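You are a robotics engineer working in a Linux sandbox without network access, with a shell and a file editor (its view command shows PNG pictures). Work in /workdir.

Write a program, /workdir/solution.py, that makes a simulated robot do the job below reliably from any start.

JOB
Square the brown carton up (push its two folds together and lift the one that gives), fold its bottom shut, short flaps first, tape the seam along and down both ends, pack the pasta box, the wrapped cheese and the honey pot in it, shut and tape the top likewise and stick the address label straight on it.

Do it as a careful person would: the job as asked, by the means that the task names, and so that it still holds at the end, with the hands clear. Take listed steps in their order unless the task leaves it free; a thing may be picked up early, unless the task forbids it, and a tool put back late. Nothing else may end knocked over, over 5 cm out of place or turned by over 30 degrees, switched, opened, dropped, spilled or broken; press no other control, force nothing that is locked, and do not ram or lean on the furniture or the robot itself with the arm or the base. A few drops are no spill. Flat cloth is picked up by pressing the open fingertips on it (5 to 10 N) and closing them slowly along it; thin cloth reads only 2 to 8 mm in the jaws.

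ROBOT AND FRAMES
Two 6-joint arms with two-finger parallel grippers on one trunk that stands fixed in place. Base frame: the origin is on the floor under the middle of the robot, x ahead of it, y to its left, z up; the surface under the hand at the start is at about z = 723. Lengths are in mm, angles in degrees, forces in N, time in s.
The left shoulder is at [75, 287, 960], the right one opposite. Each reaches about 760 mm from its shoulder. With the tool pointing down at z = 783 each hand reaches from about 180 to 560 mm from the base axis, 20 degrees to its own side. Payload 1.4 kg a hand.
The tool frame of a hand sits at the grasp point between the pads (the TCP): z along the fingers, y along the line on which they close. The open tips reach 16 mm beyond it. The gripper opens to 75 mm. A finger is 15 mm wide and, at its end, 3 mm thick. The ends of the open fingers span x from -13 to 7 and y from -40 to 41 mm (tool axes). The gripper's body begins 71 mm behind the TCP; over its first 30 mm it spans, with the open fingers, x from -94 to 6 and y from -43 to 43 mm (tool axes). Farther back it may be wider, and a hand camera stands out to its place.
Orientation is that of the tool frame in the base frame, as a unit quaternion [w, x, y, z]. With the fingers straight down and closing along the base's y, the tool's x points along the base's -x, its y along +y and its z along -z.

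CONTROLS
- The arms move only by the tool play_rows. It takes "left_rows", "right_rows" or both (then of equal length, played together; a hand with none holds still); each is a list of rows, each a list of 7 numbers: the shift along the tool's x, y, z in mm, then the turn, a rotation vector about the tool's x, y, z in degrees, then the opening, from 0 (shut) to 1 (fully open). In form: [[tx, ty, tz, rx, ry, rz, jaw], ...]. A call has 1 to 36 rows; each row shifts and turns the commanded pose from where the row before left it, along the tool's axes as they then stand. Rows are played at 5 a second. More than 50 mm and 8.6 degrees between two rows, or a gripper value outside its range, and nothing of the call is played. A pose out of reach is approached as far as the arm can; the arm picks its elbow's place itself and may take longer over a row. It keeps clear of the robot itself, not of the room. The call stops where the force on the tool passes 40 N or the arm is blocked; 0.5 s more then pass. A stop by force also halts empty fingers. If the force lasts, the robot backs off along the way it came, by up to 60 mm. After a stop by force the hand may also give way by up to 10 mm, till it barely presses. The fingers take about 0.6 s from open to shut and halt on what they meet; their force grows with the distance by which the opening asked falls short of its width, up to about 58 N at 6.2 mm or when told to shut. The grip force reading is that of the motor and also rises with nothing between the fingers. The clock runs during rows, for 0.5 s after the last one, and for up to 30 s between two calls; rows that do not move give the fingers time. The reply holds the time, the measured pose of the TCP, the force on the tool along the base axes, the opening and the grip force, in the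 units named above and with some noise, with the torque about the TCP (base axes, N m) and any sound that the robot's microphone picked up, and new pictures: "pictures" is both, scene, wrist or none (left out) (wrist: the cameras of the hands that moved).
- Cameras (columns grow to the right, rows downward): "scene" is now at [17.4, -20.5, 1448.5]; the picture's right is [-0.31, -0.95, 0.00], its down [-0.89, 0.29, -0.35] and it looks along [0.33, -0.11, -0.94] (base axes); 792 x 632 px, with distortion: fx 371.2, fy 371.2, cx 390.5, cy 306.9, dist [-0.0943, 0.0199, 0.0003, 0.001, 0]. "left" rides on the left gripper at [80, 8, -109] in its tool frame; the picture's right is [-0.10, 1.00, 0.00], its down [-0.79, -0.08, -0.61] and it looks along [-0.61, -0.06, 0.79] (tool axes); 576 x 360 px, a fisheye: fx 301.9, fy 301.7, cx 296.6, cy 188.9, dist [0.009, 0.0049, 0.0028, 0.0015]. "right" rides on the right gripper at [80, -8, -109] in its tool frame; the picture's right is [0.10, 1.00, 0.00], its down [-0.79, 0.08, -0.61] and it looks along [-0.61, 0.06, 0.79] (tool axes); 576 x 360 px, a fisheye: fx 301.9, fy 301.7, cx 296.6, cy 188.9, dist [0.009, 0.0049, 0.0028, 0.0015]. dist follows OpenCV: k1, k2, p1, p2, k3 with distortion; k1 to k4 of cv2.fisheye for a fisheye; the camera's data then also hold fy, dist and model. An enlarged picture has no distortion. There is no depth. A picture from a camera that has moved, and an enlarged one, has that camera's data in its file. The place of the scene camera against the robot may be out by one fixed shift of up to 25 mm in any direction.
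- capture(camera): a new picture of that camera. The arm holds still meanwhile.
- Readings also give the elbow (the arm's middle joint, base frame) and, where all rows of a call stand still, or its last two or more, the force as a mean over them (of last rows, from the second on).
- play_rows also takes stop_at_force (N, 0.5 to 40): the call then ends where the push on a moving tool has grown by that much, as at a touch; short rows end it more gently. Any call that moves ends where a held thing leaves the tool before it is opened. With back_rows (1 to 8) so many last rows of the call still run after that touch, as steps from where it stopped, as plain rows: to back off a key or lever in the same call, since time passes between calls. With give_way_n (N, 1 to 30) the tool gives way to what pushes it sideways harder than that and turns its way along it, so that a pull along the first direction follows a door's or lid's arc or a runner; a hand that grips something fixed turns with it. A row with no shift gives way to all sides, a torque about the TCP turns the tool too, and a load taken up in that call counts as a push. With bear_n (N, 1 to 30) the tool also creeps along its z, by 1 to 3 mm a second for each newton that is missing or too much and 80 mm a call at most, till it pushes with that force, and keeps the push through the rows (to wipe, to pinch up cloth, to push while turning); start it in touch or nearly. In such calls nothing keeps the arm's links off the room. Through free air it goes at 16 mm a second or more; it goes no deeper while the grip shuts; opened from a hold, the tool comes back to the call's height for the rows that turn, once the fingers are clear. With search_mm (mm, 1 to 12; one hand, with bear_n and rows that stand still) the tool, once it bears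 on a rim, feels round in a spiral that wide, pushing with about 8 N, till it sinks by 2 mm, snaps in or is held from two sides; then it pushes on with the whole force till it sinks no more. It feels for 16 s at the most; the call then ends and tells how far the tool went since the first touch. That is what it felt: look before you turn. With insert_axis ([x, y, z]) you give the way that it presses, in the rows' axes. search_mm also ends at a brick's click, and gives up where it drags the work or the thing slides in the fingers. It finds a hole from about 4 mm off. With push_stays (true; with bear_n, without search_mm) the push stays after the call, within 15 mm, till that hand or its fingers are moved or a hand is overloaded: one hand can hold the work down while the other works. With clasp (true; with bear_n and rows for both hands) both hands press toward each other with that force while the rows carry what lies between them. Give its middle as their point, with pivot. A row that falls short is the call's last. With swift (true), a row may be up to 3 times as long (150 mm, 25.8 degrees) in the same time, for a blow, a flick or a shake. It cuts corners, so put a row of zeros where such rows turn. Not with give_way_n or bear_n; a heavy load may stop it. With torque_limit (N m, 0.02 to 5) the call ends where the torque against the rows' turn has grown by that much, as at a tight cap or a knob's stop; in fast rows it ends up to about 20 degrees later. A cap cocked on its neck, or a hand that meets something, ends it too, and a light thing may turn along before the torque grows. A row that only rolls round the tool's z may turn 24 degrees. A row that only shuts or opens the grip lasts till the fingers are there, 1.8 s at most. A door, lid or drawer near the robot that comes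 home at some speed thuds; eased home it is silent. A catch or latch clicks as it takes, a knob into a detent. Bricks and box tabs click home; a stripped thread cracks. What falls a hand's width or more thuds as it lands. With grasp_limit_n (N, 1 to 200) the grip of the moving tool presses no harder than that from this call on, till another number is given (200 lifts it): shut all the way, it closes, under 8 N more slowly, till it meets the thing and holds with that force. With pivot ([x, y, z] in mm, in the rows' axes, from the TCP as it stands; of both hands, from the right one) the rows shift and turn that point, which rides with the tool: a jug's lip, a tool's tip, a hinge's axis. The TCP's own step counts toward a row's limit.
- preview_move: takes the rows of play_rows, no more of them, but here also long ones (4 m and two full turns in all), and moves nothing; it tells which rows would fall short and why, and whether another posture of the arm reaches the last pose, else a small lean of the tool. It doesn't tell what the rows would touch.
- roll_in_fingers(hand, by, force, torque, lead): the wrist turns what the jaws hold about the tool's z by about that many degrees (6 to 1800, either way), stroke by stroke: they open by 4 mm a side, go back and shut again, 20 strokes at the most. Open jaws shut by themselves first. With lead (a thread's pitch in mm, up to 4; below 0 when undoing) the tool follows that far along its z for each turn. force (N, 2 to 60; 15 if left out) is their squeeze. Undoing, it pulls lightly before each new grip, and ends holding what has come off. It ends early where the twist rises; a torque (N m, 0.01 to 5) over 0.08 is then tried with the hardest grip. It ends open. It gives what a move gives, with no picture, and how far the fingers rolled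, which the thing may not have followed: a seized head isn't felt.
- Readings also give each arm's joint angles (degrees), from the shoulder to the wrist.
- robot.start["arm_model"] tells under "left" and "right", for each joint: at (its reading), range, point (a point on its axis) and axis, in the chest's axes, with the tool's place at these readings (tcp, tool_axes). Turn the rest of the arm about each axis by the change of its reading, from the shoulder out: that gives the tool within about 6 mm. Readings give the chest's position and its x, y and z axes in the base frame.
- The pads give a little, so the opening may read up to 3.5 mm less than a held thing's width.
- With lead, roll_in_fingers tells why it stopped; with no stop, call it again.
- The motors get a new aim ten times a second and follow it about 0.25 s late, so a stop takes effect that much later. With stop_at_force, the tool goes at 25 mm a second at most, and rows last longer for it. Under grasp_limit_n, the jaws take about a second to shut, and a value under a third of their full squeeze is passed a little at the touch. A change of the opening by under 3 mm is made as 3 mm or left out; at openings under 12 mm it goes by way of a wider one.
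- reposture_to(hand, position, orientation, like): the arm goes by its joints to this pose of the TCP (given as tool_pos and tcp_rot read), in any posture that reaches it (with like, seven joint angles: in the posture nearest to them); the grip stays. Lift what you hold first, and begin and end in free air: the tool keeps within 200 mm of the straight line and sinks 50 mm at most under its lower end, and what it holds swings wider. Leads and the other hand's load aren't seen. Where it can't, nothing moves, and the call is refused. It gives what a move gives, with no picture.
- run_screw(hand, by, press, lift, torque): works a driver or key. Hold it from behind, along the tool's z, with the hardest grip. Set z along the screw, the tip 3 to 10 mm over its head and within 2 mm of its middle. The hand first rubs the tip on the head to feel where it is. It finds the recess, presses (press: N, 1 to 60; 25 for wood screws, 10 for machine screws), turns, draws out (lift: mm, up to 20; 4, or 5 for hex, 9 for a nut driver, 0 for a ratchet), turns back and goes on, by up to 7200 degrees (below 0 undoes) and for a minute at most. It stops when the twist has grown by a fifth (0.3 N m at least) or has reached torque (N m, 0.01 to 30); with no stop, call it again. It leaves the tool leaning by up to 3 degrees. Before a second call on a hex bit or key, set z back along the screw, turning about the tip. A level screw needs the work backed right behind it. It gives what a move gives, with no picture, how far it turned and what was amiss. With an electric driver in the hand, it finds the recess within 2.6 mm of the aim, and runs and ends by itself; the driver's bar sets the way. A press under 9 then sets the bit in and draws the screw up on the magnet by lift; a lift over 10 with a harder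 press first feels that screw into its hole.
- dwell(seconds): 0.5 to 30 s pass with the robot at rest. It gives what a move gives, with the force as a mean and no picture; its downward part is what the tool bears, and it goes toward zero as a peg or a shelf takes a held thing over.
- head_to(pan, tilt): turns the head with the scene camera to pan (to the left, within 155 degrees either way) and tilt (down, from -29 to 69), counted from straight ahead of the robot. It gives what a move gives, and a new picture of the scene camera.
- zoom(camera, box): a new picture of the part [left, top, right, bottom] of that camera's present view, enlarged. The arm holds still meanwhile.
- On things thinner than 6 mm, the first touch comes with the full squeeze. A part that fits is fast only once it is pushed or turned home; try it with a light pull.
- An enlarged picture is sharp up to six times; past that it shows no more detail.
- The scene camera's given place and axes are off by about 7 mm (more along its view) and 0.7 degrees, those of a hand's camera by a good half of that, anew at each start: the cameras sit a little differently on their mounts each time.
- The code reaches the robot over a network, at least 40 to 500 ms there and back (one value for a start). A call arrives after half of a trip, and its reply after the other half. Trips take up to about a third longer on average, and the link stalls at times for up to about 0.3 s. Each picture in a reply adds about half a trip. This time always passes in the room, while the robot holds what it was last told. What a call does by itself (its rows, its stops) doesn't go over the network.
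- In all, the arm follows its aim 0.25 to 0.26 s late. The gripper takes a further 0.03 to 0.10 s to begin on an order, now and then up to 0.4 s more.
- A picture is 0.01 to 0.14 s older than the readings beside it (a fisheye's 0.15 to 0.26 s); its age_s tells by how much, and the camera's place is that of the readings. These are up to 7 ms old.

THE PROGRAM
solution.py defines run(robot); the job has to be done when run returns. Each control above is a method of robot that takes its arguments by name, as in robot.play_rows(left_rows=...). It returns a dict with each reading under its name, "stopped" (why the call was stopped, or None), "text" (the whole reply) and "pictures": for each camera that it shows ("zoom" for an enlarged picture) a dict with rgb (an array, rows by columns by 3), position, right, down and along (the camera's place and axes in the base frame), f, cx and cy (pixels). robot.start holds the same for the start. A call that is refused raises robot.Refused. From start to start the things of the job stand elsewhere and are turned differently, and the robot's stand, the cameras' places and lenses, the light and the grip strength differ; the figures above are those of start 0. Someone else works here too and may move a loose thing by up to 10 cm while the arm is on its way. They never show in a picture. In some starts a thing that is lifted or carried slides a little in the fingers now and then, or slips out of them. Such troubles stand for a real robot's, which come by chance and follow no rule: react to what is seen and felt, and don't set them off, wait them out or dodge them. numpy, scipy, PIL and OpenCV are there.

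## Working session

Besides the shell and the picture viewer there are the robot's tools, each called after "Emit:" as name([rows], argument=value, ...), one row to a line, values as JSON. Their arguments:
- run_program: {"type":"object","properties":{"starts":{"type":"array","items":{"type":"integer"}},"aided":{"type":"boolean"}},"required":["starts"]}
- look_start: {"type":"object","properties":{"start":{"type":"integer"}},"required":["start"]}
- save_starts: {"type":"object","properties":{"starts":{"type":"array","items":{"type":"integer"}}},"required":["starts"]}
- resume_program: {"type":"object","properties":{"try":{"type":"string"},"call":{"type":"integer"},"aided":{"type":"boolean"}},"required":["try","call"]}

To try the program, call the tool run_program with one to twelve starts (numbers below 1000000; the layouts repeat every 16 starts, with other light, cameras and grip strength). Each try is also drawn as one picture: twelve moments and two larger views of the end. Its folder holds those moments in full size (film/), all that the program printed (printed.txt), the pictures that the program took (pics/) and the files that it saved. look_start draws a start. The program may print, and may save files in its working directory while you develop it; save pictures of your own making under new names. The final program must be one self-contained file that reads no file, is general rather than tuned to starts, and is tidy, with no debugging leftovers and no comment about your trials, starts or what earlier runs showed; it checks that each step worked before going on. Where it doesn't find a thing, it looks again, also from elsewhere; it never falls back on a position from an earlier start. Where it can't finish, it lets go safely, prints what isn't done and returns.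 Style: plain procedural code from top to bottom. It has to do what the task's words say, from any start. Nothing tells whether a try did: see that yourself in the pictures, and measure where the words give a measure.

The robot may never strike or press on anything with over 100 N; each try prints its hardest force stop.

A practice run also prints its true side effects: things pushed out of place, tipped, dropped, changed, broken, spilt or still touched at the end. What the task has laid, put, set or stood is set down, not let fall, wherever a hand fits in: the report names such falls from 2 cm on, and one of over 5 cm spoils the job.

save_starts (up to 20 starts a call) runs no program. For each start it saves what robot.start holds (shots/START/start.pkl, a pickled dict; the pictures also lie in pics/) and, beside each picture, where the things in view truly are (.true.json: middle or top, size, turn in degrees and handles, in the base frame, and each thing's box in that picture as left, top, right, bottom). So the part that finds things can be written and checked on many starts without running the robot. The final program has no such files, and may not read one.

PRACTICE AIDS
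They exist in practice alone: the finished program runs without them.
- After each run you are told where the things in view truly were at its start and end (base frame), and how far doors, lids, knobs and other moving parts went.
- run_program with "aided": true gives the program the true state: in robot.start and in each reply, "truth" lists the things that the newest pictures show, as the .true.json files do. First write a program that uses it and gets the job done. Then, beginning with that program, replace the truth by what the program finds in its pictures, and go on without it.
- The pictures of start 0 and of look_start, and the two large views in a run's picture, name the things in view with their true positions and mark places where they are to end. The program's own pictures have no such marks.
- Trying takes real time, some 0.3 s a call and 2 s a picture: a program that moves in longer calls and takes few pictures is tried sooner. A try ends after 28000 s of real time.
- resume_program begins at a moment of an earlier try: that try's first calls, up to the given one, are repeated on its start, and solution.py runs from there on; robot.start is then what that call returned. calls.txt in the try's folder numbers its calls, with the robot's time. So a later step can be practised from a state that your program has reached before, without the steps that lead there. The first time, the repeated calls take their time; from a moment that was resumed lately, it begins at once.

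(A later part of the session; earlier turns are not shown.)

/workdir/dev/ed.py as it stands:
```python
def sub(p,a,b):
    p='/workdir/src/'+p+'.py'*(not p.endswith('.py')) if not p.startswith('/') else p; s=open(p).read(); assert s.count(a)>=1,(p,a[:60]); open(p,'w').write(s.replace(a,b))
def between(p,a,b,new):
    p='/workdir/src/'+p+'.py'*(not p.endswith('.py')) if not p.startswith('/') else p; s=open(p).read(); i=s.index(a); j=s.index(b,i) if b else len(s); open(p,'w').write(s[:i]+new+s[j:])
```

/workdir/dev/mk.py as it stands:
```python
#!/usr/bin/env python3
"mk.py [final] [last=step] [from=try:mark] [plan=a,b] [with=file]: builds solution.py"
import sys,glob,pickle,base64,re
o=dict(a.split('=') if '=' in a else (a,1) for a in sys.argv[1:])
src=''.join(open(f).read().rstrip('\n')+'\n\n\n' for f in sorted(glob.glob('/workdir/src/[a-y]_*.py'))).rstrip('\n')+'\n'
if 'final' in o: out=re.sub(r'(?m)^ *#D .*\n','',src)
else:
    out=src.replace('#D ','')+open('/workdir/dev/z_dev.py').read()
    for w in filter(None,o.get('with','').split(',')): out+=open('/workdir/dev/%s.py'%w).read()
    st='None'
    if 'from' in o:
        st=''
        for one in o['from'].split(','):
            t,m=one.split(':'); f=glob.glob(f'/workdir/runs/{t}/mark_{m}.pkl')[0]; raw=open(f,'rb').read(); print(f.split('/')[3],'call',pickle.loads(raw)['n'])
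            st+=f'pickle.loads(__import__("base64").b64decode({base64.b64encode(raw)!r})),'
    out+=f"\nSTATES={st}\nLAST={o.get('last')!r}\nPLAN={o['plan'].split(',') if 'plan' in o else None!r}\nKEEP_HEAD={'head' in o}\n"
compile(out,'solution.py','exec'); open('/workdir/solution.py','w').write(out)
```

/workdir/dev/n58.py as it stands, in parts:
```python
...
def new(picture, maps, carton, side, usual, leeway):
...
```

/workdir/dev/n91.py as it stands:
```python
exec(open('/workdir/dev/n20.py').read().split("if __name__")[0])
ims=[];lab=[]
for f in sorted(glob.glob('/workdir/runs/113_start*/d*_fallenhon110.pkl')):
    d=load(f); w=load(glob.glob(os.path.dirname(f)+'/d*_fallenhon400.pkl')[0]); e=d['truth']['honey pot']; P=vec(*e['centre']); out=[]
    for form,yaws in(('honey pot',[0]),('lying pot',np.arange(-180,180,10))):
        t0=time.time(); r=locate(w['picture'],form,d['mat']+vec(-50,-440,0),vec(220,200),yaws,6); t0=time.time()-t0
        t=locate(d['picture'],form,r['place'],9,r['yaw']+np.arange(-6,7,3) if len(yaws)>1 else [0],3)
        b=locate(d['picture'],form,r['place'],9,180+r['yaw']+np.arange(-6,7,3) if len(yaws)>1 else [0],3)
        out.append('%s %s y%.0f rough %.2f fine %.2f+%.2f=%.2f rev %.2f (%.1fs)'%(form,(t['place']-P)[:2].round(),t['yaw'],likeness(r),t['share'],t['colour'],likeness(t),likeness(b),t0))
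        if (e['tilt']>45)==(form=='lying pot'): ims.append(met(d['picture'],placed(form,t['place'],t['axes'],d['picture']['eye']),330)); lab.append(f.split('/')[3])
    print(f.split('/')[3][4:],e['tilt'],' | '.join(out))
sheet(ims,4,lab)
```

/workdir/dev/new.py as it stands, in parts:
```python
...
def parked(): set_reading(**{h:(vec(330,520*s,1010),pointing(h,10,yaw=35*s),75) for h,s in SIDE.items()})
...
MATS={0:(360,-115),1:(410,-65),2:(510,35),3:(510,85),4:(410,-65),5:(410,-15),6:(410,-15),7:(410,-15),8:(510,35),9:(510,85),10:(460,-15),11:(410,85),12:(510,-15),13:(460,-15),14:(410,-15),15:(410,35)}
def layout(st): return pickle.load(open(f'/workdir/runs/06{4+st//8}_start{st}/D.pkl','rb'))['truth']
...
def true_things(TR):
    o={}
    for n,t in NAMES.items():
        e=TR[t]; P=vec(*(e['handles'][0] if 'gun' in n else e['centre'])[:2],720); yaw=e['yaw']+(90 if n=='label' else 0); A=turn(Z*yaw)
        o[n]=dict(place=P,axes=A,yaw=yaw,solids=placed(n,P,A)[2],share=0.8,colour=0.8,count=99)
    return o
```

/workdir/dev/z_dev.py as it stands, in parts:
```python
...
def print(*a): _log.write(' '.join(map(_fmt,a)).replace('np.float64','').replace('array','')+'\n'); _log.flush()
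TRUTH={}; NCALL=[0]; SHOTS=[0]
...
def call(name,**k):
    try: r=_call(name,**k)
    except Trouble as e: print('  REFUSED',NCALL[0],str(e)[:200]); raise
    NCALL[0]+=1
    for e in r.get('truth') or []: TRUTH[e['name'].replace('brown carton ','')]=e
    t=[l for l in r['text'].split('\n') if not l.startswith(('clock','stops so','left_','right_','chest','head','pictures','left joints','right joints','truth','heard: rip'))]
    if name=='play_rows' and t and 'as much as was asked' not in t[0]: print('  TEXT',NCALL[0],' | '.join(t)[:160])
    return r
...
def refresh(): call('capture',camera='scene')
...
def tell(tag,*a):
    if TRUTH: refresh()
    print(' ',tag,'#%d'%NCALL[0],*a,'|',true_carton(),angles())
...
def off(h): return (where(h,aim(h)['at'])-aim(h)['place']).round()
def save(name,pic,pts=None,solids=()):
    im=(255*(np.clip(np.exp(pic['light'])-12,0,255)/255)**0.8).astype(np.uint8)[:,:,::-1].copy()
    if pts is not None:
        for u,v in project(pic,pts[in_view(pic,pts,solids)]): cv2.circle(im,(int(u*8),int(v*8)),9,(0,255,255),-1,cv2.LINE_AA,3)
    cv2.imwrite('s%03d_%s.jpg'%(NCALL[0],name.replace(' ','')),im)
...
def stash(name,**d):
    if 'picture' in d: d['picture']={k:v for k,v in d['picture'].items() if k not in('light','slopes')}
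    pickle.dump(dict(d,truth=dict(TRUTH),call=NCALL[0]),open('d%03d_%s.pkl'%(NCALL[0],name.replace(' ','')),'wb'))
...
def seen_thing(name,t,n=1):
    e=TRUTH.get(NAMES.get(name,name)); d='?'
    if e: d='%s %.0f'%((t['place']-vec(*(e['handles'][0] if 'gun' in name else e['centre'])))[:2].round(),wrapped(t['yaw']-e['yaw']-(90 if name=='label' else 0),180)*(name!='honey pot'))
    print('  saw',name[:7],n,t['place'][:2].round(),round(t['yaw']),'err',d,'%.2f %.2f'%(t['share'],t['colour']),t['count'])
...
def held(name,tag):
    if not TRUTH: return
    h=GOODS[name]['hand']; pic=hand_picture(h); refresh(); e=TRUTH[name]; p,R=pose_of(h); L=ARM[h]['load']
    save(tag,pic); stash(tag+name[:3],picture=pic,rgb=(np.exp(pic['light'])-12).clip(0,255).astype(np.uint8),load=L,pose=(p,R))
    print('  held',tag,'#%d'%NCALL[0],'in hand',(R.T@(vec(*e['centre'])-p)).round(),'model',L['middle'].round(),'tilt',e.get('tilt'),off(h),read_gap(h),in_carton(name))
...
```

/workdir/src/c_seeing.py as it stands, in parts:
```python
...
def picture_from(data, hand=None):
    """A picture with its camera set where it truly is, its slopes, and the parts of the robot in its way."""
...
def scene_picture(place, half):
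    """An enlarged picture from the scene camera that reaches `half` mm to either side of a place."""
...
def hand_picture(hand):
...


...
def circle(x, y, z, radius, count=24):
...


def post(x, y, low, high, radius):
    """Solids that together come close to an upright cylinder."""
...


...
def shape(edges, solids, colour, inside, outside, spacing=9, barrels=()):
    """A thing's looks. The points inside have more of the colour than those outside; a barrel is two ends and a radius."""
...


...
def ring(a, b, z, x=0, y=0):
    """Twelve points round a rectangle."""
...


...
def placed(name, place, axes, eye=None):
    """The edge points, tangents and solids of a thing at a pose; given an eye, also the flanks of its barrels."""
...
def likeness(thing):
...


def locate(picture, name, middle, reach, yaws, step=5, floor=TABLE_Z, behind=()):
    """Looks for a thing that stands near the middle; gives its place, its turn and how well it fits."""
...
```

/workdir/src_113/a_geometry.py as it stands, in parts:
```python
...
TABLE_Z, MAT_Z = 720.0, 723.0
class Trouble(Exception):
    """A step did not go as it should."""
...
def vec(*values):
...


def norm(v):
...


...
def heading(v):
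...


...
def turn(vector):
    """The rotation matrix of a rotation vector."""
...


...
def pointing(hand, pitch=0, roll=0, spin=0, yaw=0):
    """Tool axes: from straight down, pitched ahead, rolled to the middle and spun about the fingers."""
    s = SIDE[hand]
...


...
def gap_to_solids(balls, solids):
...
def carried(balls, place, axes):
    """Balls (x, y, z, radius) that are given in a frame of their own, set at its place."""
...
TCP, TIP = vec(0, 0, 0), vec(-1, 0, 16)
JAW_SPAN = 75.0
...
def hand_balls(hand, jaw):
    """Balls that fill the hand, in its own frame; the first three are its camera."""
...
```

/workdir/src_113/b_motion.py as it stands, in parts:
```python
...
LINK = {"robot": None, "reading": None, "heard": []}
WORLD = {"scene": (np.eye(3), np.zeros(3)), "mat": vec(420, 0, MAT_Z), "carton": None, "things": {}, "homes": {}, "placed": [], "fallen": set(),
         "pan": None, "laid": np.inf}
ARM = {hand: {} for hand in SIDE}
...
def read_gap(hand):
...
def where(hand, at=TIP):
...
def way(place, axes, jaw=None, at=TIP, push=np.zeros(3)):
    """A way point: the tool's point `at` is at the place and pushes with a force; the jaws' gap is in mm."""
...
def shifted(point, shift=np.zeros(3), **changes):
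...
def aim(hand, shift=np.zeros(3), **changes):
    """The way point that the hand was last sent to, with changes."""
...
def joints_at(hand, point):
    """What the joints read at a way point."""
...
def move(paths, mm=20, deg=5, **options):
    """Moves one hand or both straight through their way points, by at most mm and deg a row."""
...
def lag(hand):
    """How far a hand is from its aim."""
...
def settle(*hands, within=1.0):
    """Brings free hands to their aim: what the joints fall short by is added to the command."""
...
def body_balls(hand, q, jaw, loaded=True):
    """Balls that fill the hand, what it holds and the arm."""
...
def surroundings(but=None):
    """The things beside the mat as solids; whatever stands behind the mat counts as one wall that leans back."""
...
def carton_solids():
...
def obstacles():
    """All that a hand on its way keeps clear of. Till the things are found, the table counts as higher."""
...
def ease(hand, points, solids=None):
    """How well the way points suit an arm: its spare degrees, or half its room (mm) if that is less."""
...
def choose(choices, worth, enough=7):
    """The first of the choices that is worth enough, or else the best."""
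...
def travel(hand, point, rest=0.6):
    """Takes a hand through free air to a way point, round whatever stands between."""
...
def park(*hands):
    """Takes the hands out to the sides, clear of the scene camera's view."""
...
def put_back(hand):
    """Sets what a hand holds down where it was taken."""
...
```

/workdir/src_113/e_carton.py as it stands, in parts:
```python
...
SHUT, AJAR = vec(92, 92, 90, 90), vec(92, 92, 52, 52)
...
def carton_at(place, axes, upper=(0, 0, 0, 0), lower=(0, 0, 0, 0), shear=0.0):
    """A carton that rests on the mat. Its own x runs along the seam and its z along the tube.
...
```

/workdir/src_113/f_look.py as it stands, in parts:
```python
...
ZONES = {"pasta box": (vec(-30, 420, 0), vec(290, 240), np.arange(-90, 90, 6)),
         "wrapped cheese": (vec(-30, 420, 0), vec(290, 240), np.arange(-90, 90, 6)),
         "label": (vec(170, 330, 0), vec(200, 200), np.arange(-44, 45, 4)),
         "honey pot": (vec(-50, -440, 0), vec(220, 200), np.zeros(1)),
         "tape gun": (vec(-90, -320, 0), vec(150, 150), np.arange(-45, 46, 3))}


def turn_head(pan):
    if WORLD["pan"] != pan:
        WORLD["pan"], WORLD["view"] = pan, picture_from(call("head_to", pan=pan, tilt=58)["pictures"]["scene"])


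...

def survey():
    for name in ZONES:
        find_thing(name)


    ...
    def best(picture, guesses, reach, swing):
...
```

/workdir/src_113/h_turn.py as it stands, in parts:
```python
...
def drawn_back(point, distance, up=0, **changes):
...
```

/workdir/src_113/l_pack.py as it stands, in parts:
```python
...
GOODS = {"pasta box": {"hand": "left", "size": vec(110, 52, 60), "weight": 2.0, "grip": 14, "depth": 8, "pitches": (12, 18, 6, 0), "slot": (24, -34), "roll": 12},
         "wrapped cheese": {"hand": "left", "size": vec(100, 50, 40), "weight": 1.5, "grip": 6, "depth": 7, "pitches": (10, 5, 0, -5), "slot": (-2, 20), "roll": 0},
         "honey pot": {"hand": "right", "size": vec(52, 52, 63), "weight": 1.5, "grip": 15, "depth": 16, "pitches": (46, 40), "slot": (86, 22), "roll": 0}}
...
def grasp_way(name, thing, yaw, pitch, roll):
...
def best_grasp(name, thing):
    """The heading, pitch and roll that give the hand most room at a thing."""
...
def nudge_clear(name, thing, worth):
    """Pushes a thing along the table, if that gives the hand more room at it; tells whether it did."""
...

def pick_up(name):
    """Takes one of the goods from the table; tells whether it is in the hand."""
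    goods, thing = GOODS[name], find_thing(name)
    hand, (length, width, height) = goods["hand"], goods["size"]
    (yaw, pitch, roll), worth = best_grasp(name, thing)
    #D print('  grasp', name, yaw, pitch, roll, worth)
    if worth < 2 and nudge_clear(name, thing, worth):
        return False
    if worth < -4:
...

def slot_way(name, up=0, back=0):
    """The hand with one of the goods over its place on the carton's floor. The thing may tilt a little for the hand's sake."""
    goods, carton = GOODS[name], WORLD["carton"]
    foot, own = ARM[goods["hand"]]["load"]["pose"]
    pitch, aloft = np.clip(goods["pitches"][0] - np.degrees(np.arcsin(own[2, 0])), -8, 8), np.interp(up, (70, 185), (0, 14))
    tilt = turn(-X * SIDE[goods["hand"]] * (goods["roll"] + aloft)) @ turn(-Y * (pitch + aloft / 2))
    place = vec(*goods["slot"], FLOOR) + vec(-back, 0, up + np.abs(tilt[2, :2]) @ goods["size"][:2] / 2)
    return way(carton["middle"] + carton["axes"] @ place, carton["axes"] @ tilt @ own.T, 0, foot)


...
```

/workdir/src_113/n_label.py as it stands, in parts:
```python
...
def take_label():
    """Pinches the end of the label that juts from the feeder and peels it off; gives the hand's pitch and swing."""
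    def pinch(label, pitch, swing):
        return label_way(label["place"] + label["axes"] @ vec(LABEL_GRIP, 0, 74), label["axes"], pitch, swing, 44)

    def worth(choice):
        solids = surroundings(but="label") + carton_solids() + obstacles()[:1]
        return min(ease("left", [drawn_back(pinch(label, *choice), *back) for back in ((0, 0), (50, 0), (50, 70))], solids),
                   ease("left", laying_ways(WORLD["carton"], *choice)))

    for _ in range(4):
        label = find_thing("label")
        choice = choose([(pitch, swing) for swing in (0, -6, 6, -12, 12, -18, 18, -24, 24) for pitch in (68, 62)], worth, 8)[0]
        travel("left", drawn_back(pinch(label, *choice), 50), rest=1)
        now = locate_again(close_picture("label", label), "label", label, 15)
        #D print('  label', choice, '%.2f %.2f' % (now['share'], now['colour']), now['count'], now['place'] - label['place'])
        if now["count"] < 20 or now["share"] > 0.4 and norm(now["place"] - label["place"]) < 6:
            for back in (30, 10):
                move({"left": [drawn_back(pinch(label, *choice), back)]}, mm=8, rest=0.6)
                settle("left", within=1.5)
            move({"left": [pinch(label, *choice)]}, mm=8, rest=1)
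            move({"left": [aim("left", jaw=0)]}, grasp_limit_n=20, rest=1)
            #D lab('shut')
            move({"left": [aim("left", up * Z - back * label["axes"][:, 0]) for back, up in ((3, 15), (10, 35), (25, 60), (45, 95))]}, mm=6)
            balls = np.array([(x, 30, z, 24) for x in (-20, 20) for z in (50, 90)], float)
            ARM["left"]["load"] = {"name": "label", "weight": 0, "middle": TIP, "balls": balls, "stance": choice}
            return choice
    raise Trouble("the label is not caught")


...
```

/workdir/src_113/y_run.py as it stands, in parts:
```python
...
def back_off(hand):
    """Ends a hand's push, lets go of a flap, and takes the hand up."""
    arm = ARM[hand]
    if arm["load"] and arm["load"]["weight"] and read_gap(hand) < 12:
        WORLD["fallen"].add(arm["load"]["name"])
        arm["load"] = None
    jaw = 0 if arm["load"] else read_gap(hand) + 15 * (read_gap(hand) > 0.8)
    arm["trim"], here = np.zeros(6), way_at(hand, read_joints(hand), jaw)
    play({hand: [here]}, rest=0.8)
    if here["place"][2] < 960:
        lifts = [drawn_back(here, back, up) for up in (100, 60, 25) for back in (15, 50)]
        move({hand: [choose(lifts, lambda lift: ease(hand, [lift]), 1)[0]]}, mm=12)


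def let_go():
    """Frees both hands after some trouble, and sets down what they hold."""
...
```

```bash
cd /workdir && grep -n "def drawn_back" -A4 src/*.py && python3 - <<'E'
exec(open('dev/ed.py').read())
between('c_seeing','    "honey pot": shape(','    "tape gun"','''    "honey pot": shape(circle(0, 0, 63, 25) + circle(0, 0, 52, 25) + circle(0, 0, 4, 26) + circle(0, 0, 0, 21), post(0, 0, 2, 63, 25),
                       (1, 1, -2), ring(13, 13, 63)[::2] + ring(13, 13, 25)[::2], ring(55, 55, 30), 6, [(4 * Z, 48 * Z, 26)]),
''')
E
python3 dev/n91.py | cut -c1-260
cat > dev/n93.py <<'E'
exec(open('/workdir/dev/new.py').read())
parked(); hand='right'
def options(pot,home):
    table=obstacles()[:1]; solids=surroundings(but='honey pot')+carton_solids()
    def room(w): return min(ease(hand,[drawn_back(w,*b) for b in((0,0),(50,40))],solids), gap_to_solids(body_balls(hand,joints_at(hand,w),75)[[k for k in range(len(hand_balls(hand,75))) if hand_balls(hand,75)[k,2]<-30]],table)+3)
    out={}
    for s,pitches in((1,(-42,-35,-28,-20,-10)),(-1,(52,46,40,30,20))):
        out[s]=[(p,round(room(way(pot['place']+pot['axes']@vec(8,0,29),pointing(hand,p,0,0,pot['yaw']+90-90*s),75,TCP)))) for p in pitches]
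    down={}
    for p in(60,55,48,-35,-42,-48):
        down[p]=max((round(room(way(home+Z*42,pointing(hand,p,0,0,y),75,TCP))),y) for y in range(-180,180,20))
    return out,down
for st in (0,3,10):
    TR=layout(st); WORLD['mat']=vec(*MATS[st],723); WORLD['things']=true_things(TR); WORLD['carton']=carton_at(WORLD['mat'],turn(Z*10),(0,0,-30,-30),SHUT)
    home=WORLD['things']['honey pot']['place']; print(st,home,WORLD['things']['tape gun']['place'])
    for yaw in range(-180,180,30):
        o,d=options(dict(place=home,axes=turn(Z*yaw),yaw=yaw),home); print('  ',yaw,[v for _,v in o[1]],[v for _,v in o[-1]])
    print(d)
E
python3 dev/n93.py | cut -c1-200
```

```text
src/h_turn.py:20:def drawn_back(point, distance, up=0, **changes):
src/h_turn.py-21-    return shifted(point, Z * up - point["axes"][:, 2] * distance, **changes)
src/h_turn.py-22-
src/h_turn.py-23-
src/h_turn.py-24-def camera_room(hand, carton, point):
start0 0 honey pot [ 0. -3.] y0 rough 1.09 fine 0.71+0.77=1.09 rev 1.09 (0.2s) | lying pot [ 2. -8.] y109 rough 0.86 fine 0.43+0.51=0.68 rev 0.69 (1.3s)
start1 0 honey pot [ 8. -1.] y-0 rough 0.79 fine 0.77+0.25=0.90 rev 0.90 (0.1s) | lying pot [10.  7.] y25 rough 0.61 fine 0.27+0.56=0.55 rev 0.58 (1.3s)
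start10 90 honey pot [-20.  20.] y0 rough 0.79 fine 0.27+0.78=0.66 rev 0.66 (0.1s) | lying pot [0. 0.] y-145 rough 0.94 fine 0.44+0.87=0.88 rev 1.03 (1.3s)
start12 0 honey pot [ 0. -3.] y0 rough 1.15 fine 0.75+0.71=1.10 rev 1.10 (0.1s) | lying pot [ 6. -9.] y136 rough 0.93 fine 0.57+0.41=0.78 rev 0.79 (1.3s)
start15 90 honey pot [-7. 12.] y-0 rough 0.70 fine 0.14+0.83=0.56 rev 0.56 (0.1s) | lying pot [ 2. -1.] y-24 rough 1.18 fine 0.54+0.95=1.01 rev 0.93 (1.3s)
start2 90 honey pot [-14.  13.] y0 rough 0.67 fine 0.23+0.58=0.52 rev 0.52 (0.1s) | lying pot [1. 0.] y30 rough 1.01 fine 0.67+0.70=1.02 rev 0.65 (1.3s)
start3 0 honey pot [-4. -6.] y-0 rough 0.97 fine 0.83+0.31=0.98 rev 0.98 (0.1s) | lying pot [  2. -12.] y135 rough 0.90 fine 0.52+0.44=0.73 rev 0.65 (1.3s)
start4 90 honey pot [-13.  24.] y-0 rough 0.62 fine 0.22+0.70=0.57 rev 0.57 (0.1s) | lying pot [ 9. -2.] y19 rough 1.09 fine 0.65+0.91=1.11 rev 0.80 (1.3s)
start5 90 honey pot [-23.  12.] y0 rough 0.74 fine 0.22+0.80=0.62 rev 0.62 (0.1s) | lying pot [-4. -7.] y38 rough 1.05 fine 0.68+0.88=1.12 rev 0.81 (1.3s)
start7 0 honey pot [-6.  1.] y-0 rough 0.99 fine 0.74+0.61=1.04 rev 1.04 (0.1s) | lying pot [-2. -4.] y126 rough 0.86 fine 0.44+0.62=0.75 rev 0.68 (1.3s)
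start8 0 honey pot [ 8. -6.] y-0 rough 1.18 fine 0.78+0.76=1.16 rev 1.16 (0.1s) | lying pot [ 13. -12.] y126 rough 1.03 fine 0.42+0.77=0.80 rev 0.74 (1.3s)
0 [ 317. -559.  720.] [ 265. -437.  720.]
   -180 [-1, -1, -2, -4, -7] [18, 28, 28, 29, 30]
   -150 [11, 23, 34, 30, 26] [13, 19, 24, 31, 33]
   -120 [5, 12, 19, 25, 32] [-21, -15, -10, -2, 6]
   -90 [-28, -24, -4, 9, 22] [-41, -38, -34, -29, -23]
   -60 [-31, -27, -23, -2, 17] [-56, -54, -53, -51, -49]
   -30 [-31, -27, -23, -2, 17] [-55, -54, -53, -51, -49]
   0 [-28, -24, -4, 9, 20] [-41, -37, -34, -28, -23]
   30 [-8, -8, -8, -3, 6] [-20, -15, -9, -1, 6]
   60 [-12, -10, -3, 4, 12] [-18, -12, -5, 8, 19]
   90 [-10, -10, -9, -4, -7] [2, 2, 5, 14, 23]
   120 [-43, -42, -42, -42, -43] [-11, -6, 2, 14, 25]
   150 [-42, -42, -42, -42, -43] [-2, 0, 2, 12, 22]
{60: (8, 0), 55: (21, 0), 48: (34, 20), -35: (31, -140), -42: (24, -140), -48: (13, -140)}
3 [ 415. -389.  720.] [ 430. -262.  720.]
   -180 [-44, -43, -43, -43, -44] [16, 19, 23, 33, 33]
   -150 [-2, -3, -4, -5, -8] [35, 38, 40, 39, 36]
   -120 [11, 23, 33, 29, 25] [15, 20, 25, 32, 38]
   -90 [6, 13, 20, 26, 32] [-20, -14, -9, -1, 7]
   -60 [-28, -24, -4, 9, 23] [-41, -37, -33, -28, -22]
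   -30 [-31, -27, -23, -2, 17] [-55, -54, -53, -51, -48]
   0 [-31, -27, -23, -3, 16] [-56, -55, -54, -52, -50]
   30 [-28, -24, -5, 7, 15] [-41, -38, -35, -29, -24]
   60 [-10, -9, -3, 4, 12] [-21, -16, -10, -2, 5]
   90 [-10, -5, -2, 5, 14] [-2, -1, 4, 14, 25]
   120 [-8, -8, -3, -3, -6] [9, 9, 11, 19, 28]
   150 [-42, -41, -41, -41, -42] [16, 22, 26, 29, 31]
{60: (22, 20), 55: (26, 20), 48: (40, 40), -35: (34, -120), -42: (24, -120), -48: (13, -120)}
10 [ 398. -456.  720.] [ 351. -354.  720.]
   -180 [-30, -29, -29, -30, -31] [10, 12, 16, 21, 21]
   -150 [11, 11, 10, 7, 4] [16, 28, 27, 26, 25]
   -120 [11, 23, 35, 37, 35] [1, 7, 12, 20, 27]
   -90 [-9, 1, 10, 18, 28] [-28, -23, -18, -11, -4]
   -60 [-30, -25, -21, 2, 19] [-46, -43, -41, -36, -32]
   -30 [-32, -27, -23, -8, 14] [-60, -59, -59, -58, -58]
   0 [-31, -26, -22, -2, 15] [-51, -49, -47, -44, -41]
   30 [-26, -11, -10, -3, 6] [-35, -31, -27, -20, -14]
   60 [-14, -10, -4, 4, 11] [-17, -12, -5, 8, 16]
   90 [-12, -12, -10, -3, 6] [7, 7, 8, 14, 24]
   120 [-16, -15, -15, -16, -19] [1, 1, 5, 15, 24]
   150 [-55, -55, -55, -55, -55] [7, 8, 10, 19, 21]
{60: (12, 0), 55: (23, 20), 48: (27, 40), -35: (31, -120), -42: (24, -120), -48: (13, -120)}
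```

```bash
cd /workdir && python3 - <<'E'
exec(open('dev/ed.py').read())
between('f_look','def turn_head','def survey','''# The other shapes and turns in which a thing is looked for, once it may have fallen.
TUMBLES = {"honey pot": [("lying pot", np.arange(-180, 0, 10)), ("lying pot", np.arange(0, 180, 10))],
           "tape gun": [("tape gun", np.arange(48, 315, 4))]}


def turn_head(pan):
    if WORLD["pan"] != pan:
        WORLD["pan"], WORLD["view"] = pan, picture_from(call("head_to", pan=pan, tilt=58)["pictures"]["scene"])


def locate_again(picture, thing, reach):
    turns = [0] if thing["shape"] == "honey pot" else thing["yaw"] + np.arange(-6, 7, 3)
    return locate(picture, thing["shape"], thing["place"], reach, turns, 3, behind=carton_solids())


def close_picture(thing):
    points = placed(thing["shape"], thing["place"], thing["axes"])[0]
    middle = (points.min(0) + points.max(0)) / 2
    return scene_picture(middle, norm(points - middle).max() + 60)


def find_thing(name):
    """Finds a thing with the scene camera. If in doubt, it looks farther round, with the head turned."""
    offset, reach, yaws = ZONES[name]
    middle, found = WORLD["mat"] + offset, []
    forms = [(name, yaws)] + TUMBLES.get(name, []) * (name in WORLD["fallen"])
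    park()
    for pan, more in ((0, 0), (round(heading(middle) / 2), 100), (round(heading(middle)), 40)):
        turn_head(pan)
        picture = scene_picture(middle, reach.max() + more + 110)
        roughs = [locate(picture, form, middle, reach + more, turns, 6) for form, turns in forms]
        found.append(max((locate_again(close_picture(rough), rough, 9) for rough in roughs), key=likeness))
        if likeness(found[-1]) > 0.8:
            break
    turn_head(0)
    thing = max(found, key=lambda one: likeness(one) + 0.1 * (one is found[0]))
    #D seen_thing(name, thing, len(found))
    if likeness(thing) < 0.55:
        raise Trouble(f"the {name} is not to be seen")
    WORLD["things"][name] = thing
    return thing


def confirmed(hand, name):
    """Looks at a thing with the camera of the hand over it; gives nothing if it may have been moved meanwhile.

    That camera judges best where the thing lies to its right or left, so only this is taken over.
    If it fails twice at one place, the scene camera has found the thing there twice and is right.
    """
    thing, picture = WORLD["things"][name], hand_picture(hand)
    now = locate(picture, thing["shape"], thing["place"], 15, [thing["yaw"]], 3, behind=carton_solids())
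    #D e = placed(now['shape'], now['place'], now['axes'], picture['eye']); save(name, picture, e[0], e[2]); refresh(); seen_thing(name, now, 0); print('     shift', now['place'] - thing['place'])
    if likeness(now) > 0.48 and now["share"] > 0.4 and norm(now["place"] - thing["place"]) < 14:
        sideways = picture["axes"][:, 0] * (1, 1, 0)
        return {**thing, "place": thing["place"] + sideways * np.clip(sideways @ (now["place"] - thing["place"]), -7, 7)}
    doubted, WORLD["doubted"] = WORLD.get("doubted", 0), thing["place"]
    return thing if norm(thing["place"] - doubted) < 4 else None


''')
sub('f_look','''np.arange(-45, 46, 3))}


# The other''','''np.arange(-45, 46, 3))}
# The other''')
sub('n_label','locate_again(close_picture("label", label), "label", label, 15)','locate_again(close_picture(label), label, 15)')
between('l_pack','def pick_up','def slot_way','''def close_on(name, grasp, slack):
    """Closes the fingers on one of the goods; gives it as it lies between them, or nothing if it is not caught."""
    hand, over = GOODS[name]["hand"], drawn_back(grasp, 65, 15)
    travel(hand, over, rest=1.2)
    thing = confirmed(hand, name)
    if not thing:
        return None
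    grasp = shifted(grasp, thing["place"] - WORLD["things"][name]["place"])
    move({hand: [drawn_back(grasp, 25, 12)]}, mm=12, rest=0.4)
    settle(hand, within=1.5)
    if confirmed(hand, name):
        move({hand: [grasp]}, mm=8, rest=0.4)
        #D print('  down', off(hand))
        if lag(hand)[2] < 6 and norm(lag(hand)) < 11:
            settle(hand, within=2)
            move({hand: [aim(hand, jaw=0)]}, grasp_limit_n=GOODS[name]["grip"], rest=1.2)
        #D tell('grip', read_gap(hand), off(hand), LINK['reading'][hand + '_finger_force'])
        if abs(read_gap(hand) - GOODS[name]["size"][1] + 1) < slack:
            return thing
        WORLD["fallen"].add(name)
        move({hand: [aim(hand, jaw=JAW_SPAN)]}, rest=0.8)
    move({hand: [over]}, mm=12)
    return None


def lift(name, foot, own, home):
    """Notes the pose that one of the goods has in the hand, and where it can be set down; then lifts it."""
    hand, (length, _, height) = GOODS[name]["hand"], GOODS[name]["size"]
    balls = np.array([(x, 0, z, 27) for x in np.linspace(-1, 1, 4) * (length / 2 - 22) for z in (22, height - 22)])
    ARM[hand]["load"] = {"name": name, "weight": GOODS[name]["weight"], "middle": foot + own @ Z * height / 2,
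                         "balls": carried(balls, foot, own), "pose": (foot, own)}
    WORLD["homes"][name] = {**WORLD["things"].pop(name), **home}
    lifts = [[aim(hand, aside + up * Z) for up in (8, 45, 80)] for aside in (0 * X, -15 * X, 15 * X, -15 * Y, 15 * Y)]
    move({hand: [aim(hand, 8 * Z)] + choose(lifts, lambda path: ease(hand, path, surroundings()), 3)[0]}, mm=10, rest=0.4)


def set_upright(name, pot):
    """Stands the lying pot up: the hand takes it pitched one way, and sets it down pitched the other way."""
    def grasp(place, pitch, yaw):
        return way(place, pointing(hand, pitch, yaw=yaw), JAW_SPAN, TCP)

    def worth(point):
        return ease(hand, [point, drawn_back(point, 65, 15)], surroundings(but=name) + carton_solids())

    hand, spot = GOODS[name]["hand"], vec(*WORLD["homes"].get(name, pot)["place"][:2], TABLE_Z)
    takes = {pitch: grasp(pot["place"] + pot["axes"] @ vec(8, 0, 29), pitch, pot["yaw"] + 180 * (pitch > 0))
             for pitch in (46, -35, 35, -25, 25, -17, -10)}
    pitch = choose(takes, lambda pitch: worth(takes[pitch]), 3)[0]
    down = choose([grasp(spot + 42 * Z, np.clip(pitch - 90 * np.sign(pitch), -42, 56), yaw) for yaw in range(-180, 180, 20)], worth, 15)[0]
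    #D print('  upright', pot['yaw'], pitch, worth(takes[pitch]), worth(down))
    pot = close_on(name, takes[pitch], 5)
    if pot:
        foot = takes[pitch]["axes"].T @ (pot["place"] + pot["axes"] @ vec(-31.5, 0, 26) - where(hand, TCP))
        own = takes[pitch]["axes"].T @ pot["axes"] @ turn(Y * 90)
        axes = down["axes"] @ own
        lift(name, foot, own, {"place": spot + 22 * norm(axes[2, :2]) * Z, "axes": axes, "solids": placed(name, spot, np.eye(3))[2]})
        put_back(hand)
    WORLD["fallen"].add(name)


def pick_up(name):
    """Takes one of the goods from the table; tells whether it is in the hand."""
    hand, thing = GOODS[name]["hand"], find_thing(name)
    if thing["shape"] != name:
        set_upright(name, thing)
        return False
    (yaw, pitch, roll), worth = best_grasp(name, thing)
    #D print('  grasp', name, yaw, pitch, roll, worth)
    if worth < 2 and nudge_clear(name, thing, worth):
        return False
    if worth < -4:
        raise Trouble(f"the fingers find no room at the {name}")
    thing = close_on(name, grasp_way(name, thing, yaw, pitch, roll), 5 + abs(roll) / 3)
    if thing:
        own = pointing(hand, pitch).T
        lift(name, own @ (turn(-Z * yaw) @ (thing["place"] - where(hand, TCP)) * (1, 0, 1)), own, {"axes": turn(Z * yaw)})
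        ARM[hand]["load"]["up"] = own @ Z
        #D held(name, 'lifted')
    return bool(thing)


''')
sub('y_run','''        lifts = [drawn_back(here, back, up) for up in (100, 60, 25) for back in (15, 50)]
        move({hand: [choose(lifts, lambda lift: ease(hand, [lift]), 1)[0]]}, mm=12)''','''        lifts = [drawn_back(here, back, up) for up in (100, 60, 25) for back in (15, 50)]
        move({hand: [choose(lifts, lambda point: ease(hand, [point]), 1)[0]]}, mm=12)''')
E
grep -n "lift\b" src/*.py | grep -v "l_pack" | cut -c1-160; grep -n "locate_again\|close_picture" src/*.py dev/z_dev.py | cut -c1-140
cat > dev/x11.py <<'E'

def probe():
    name='honey pot'; hand='right'; dice=np.random.default_rng(int(WORLD['things'][name]['place'][0]*7)); home=WORLD['things'][name]['place']
    for k in range(3):
      try:
        for n in range(5):
            got=pick_up(name); refresh(); e=TRUTH[name]; print('TRY',k,n,got,e['centre'],e['tilt'])
            if got: break
        else: return
        if k==2: put_back(hand); break
        L=ARM[hand]['load']; L.pop('up'); foot,own=L['pose']; best=None
        for _ in range(60):
            w=way(home+vec(dice.uniform(-10,40),dice.uniform(0,30),dice.uniform(30,45)),turn(Z*dice.uniform(-180,180))@turn(X*dice.uniform(-30,30))@turn(Y*dice.uniform(55,70))@own.T,0,foot); v=ease(hand,[w,shifted(w,60*Z)],obstacles())
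            if best is None or v>best[0]: best=(v,w)
            if v>2: break
        travel(hand,shifted(best[1],60*Z)); move({hand:[best[1]]},rest=0.6); move({hand:[aim(hand,jaw=JAW_SPAN)]},rest=1.5); ARM[hand]['load']=None; WORLD['fallen'].add(name)
        move({hand:[aim(hand,80*Z)]}); park(); refresh(); e=TRUTH[name]; print('DROPPED',e['centre'],e['tilt'],e['yaw'])
        stash('lying',picture=scene_picture(vec(*e['centre']),110),mat=WORLD['mat'])
      except Trouble as t: print('TR',name,t); let_go()
    park()
E
python3 dev/mk.py plan=calibrate,survey,probe with=x11 head
```

```text
src/f_look.py:19:def locate_again(picture, thing, reach):
src/f_look.py:24:def close_picture(thing):
src/f_look.py:40:        found.append(max((locate_again(close_picture(rough), rough, 9) for rough in roughs), key=likeness))
src/n_label.py:31:        now = locate_again(close_picture(label), label, 15)
```

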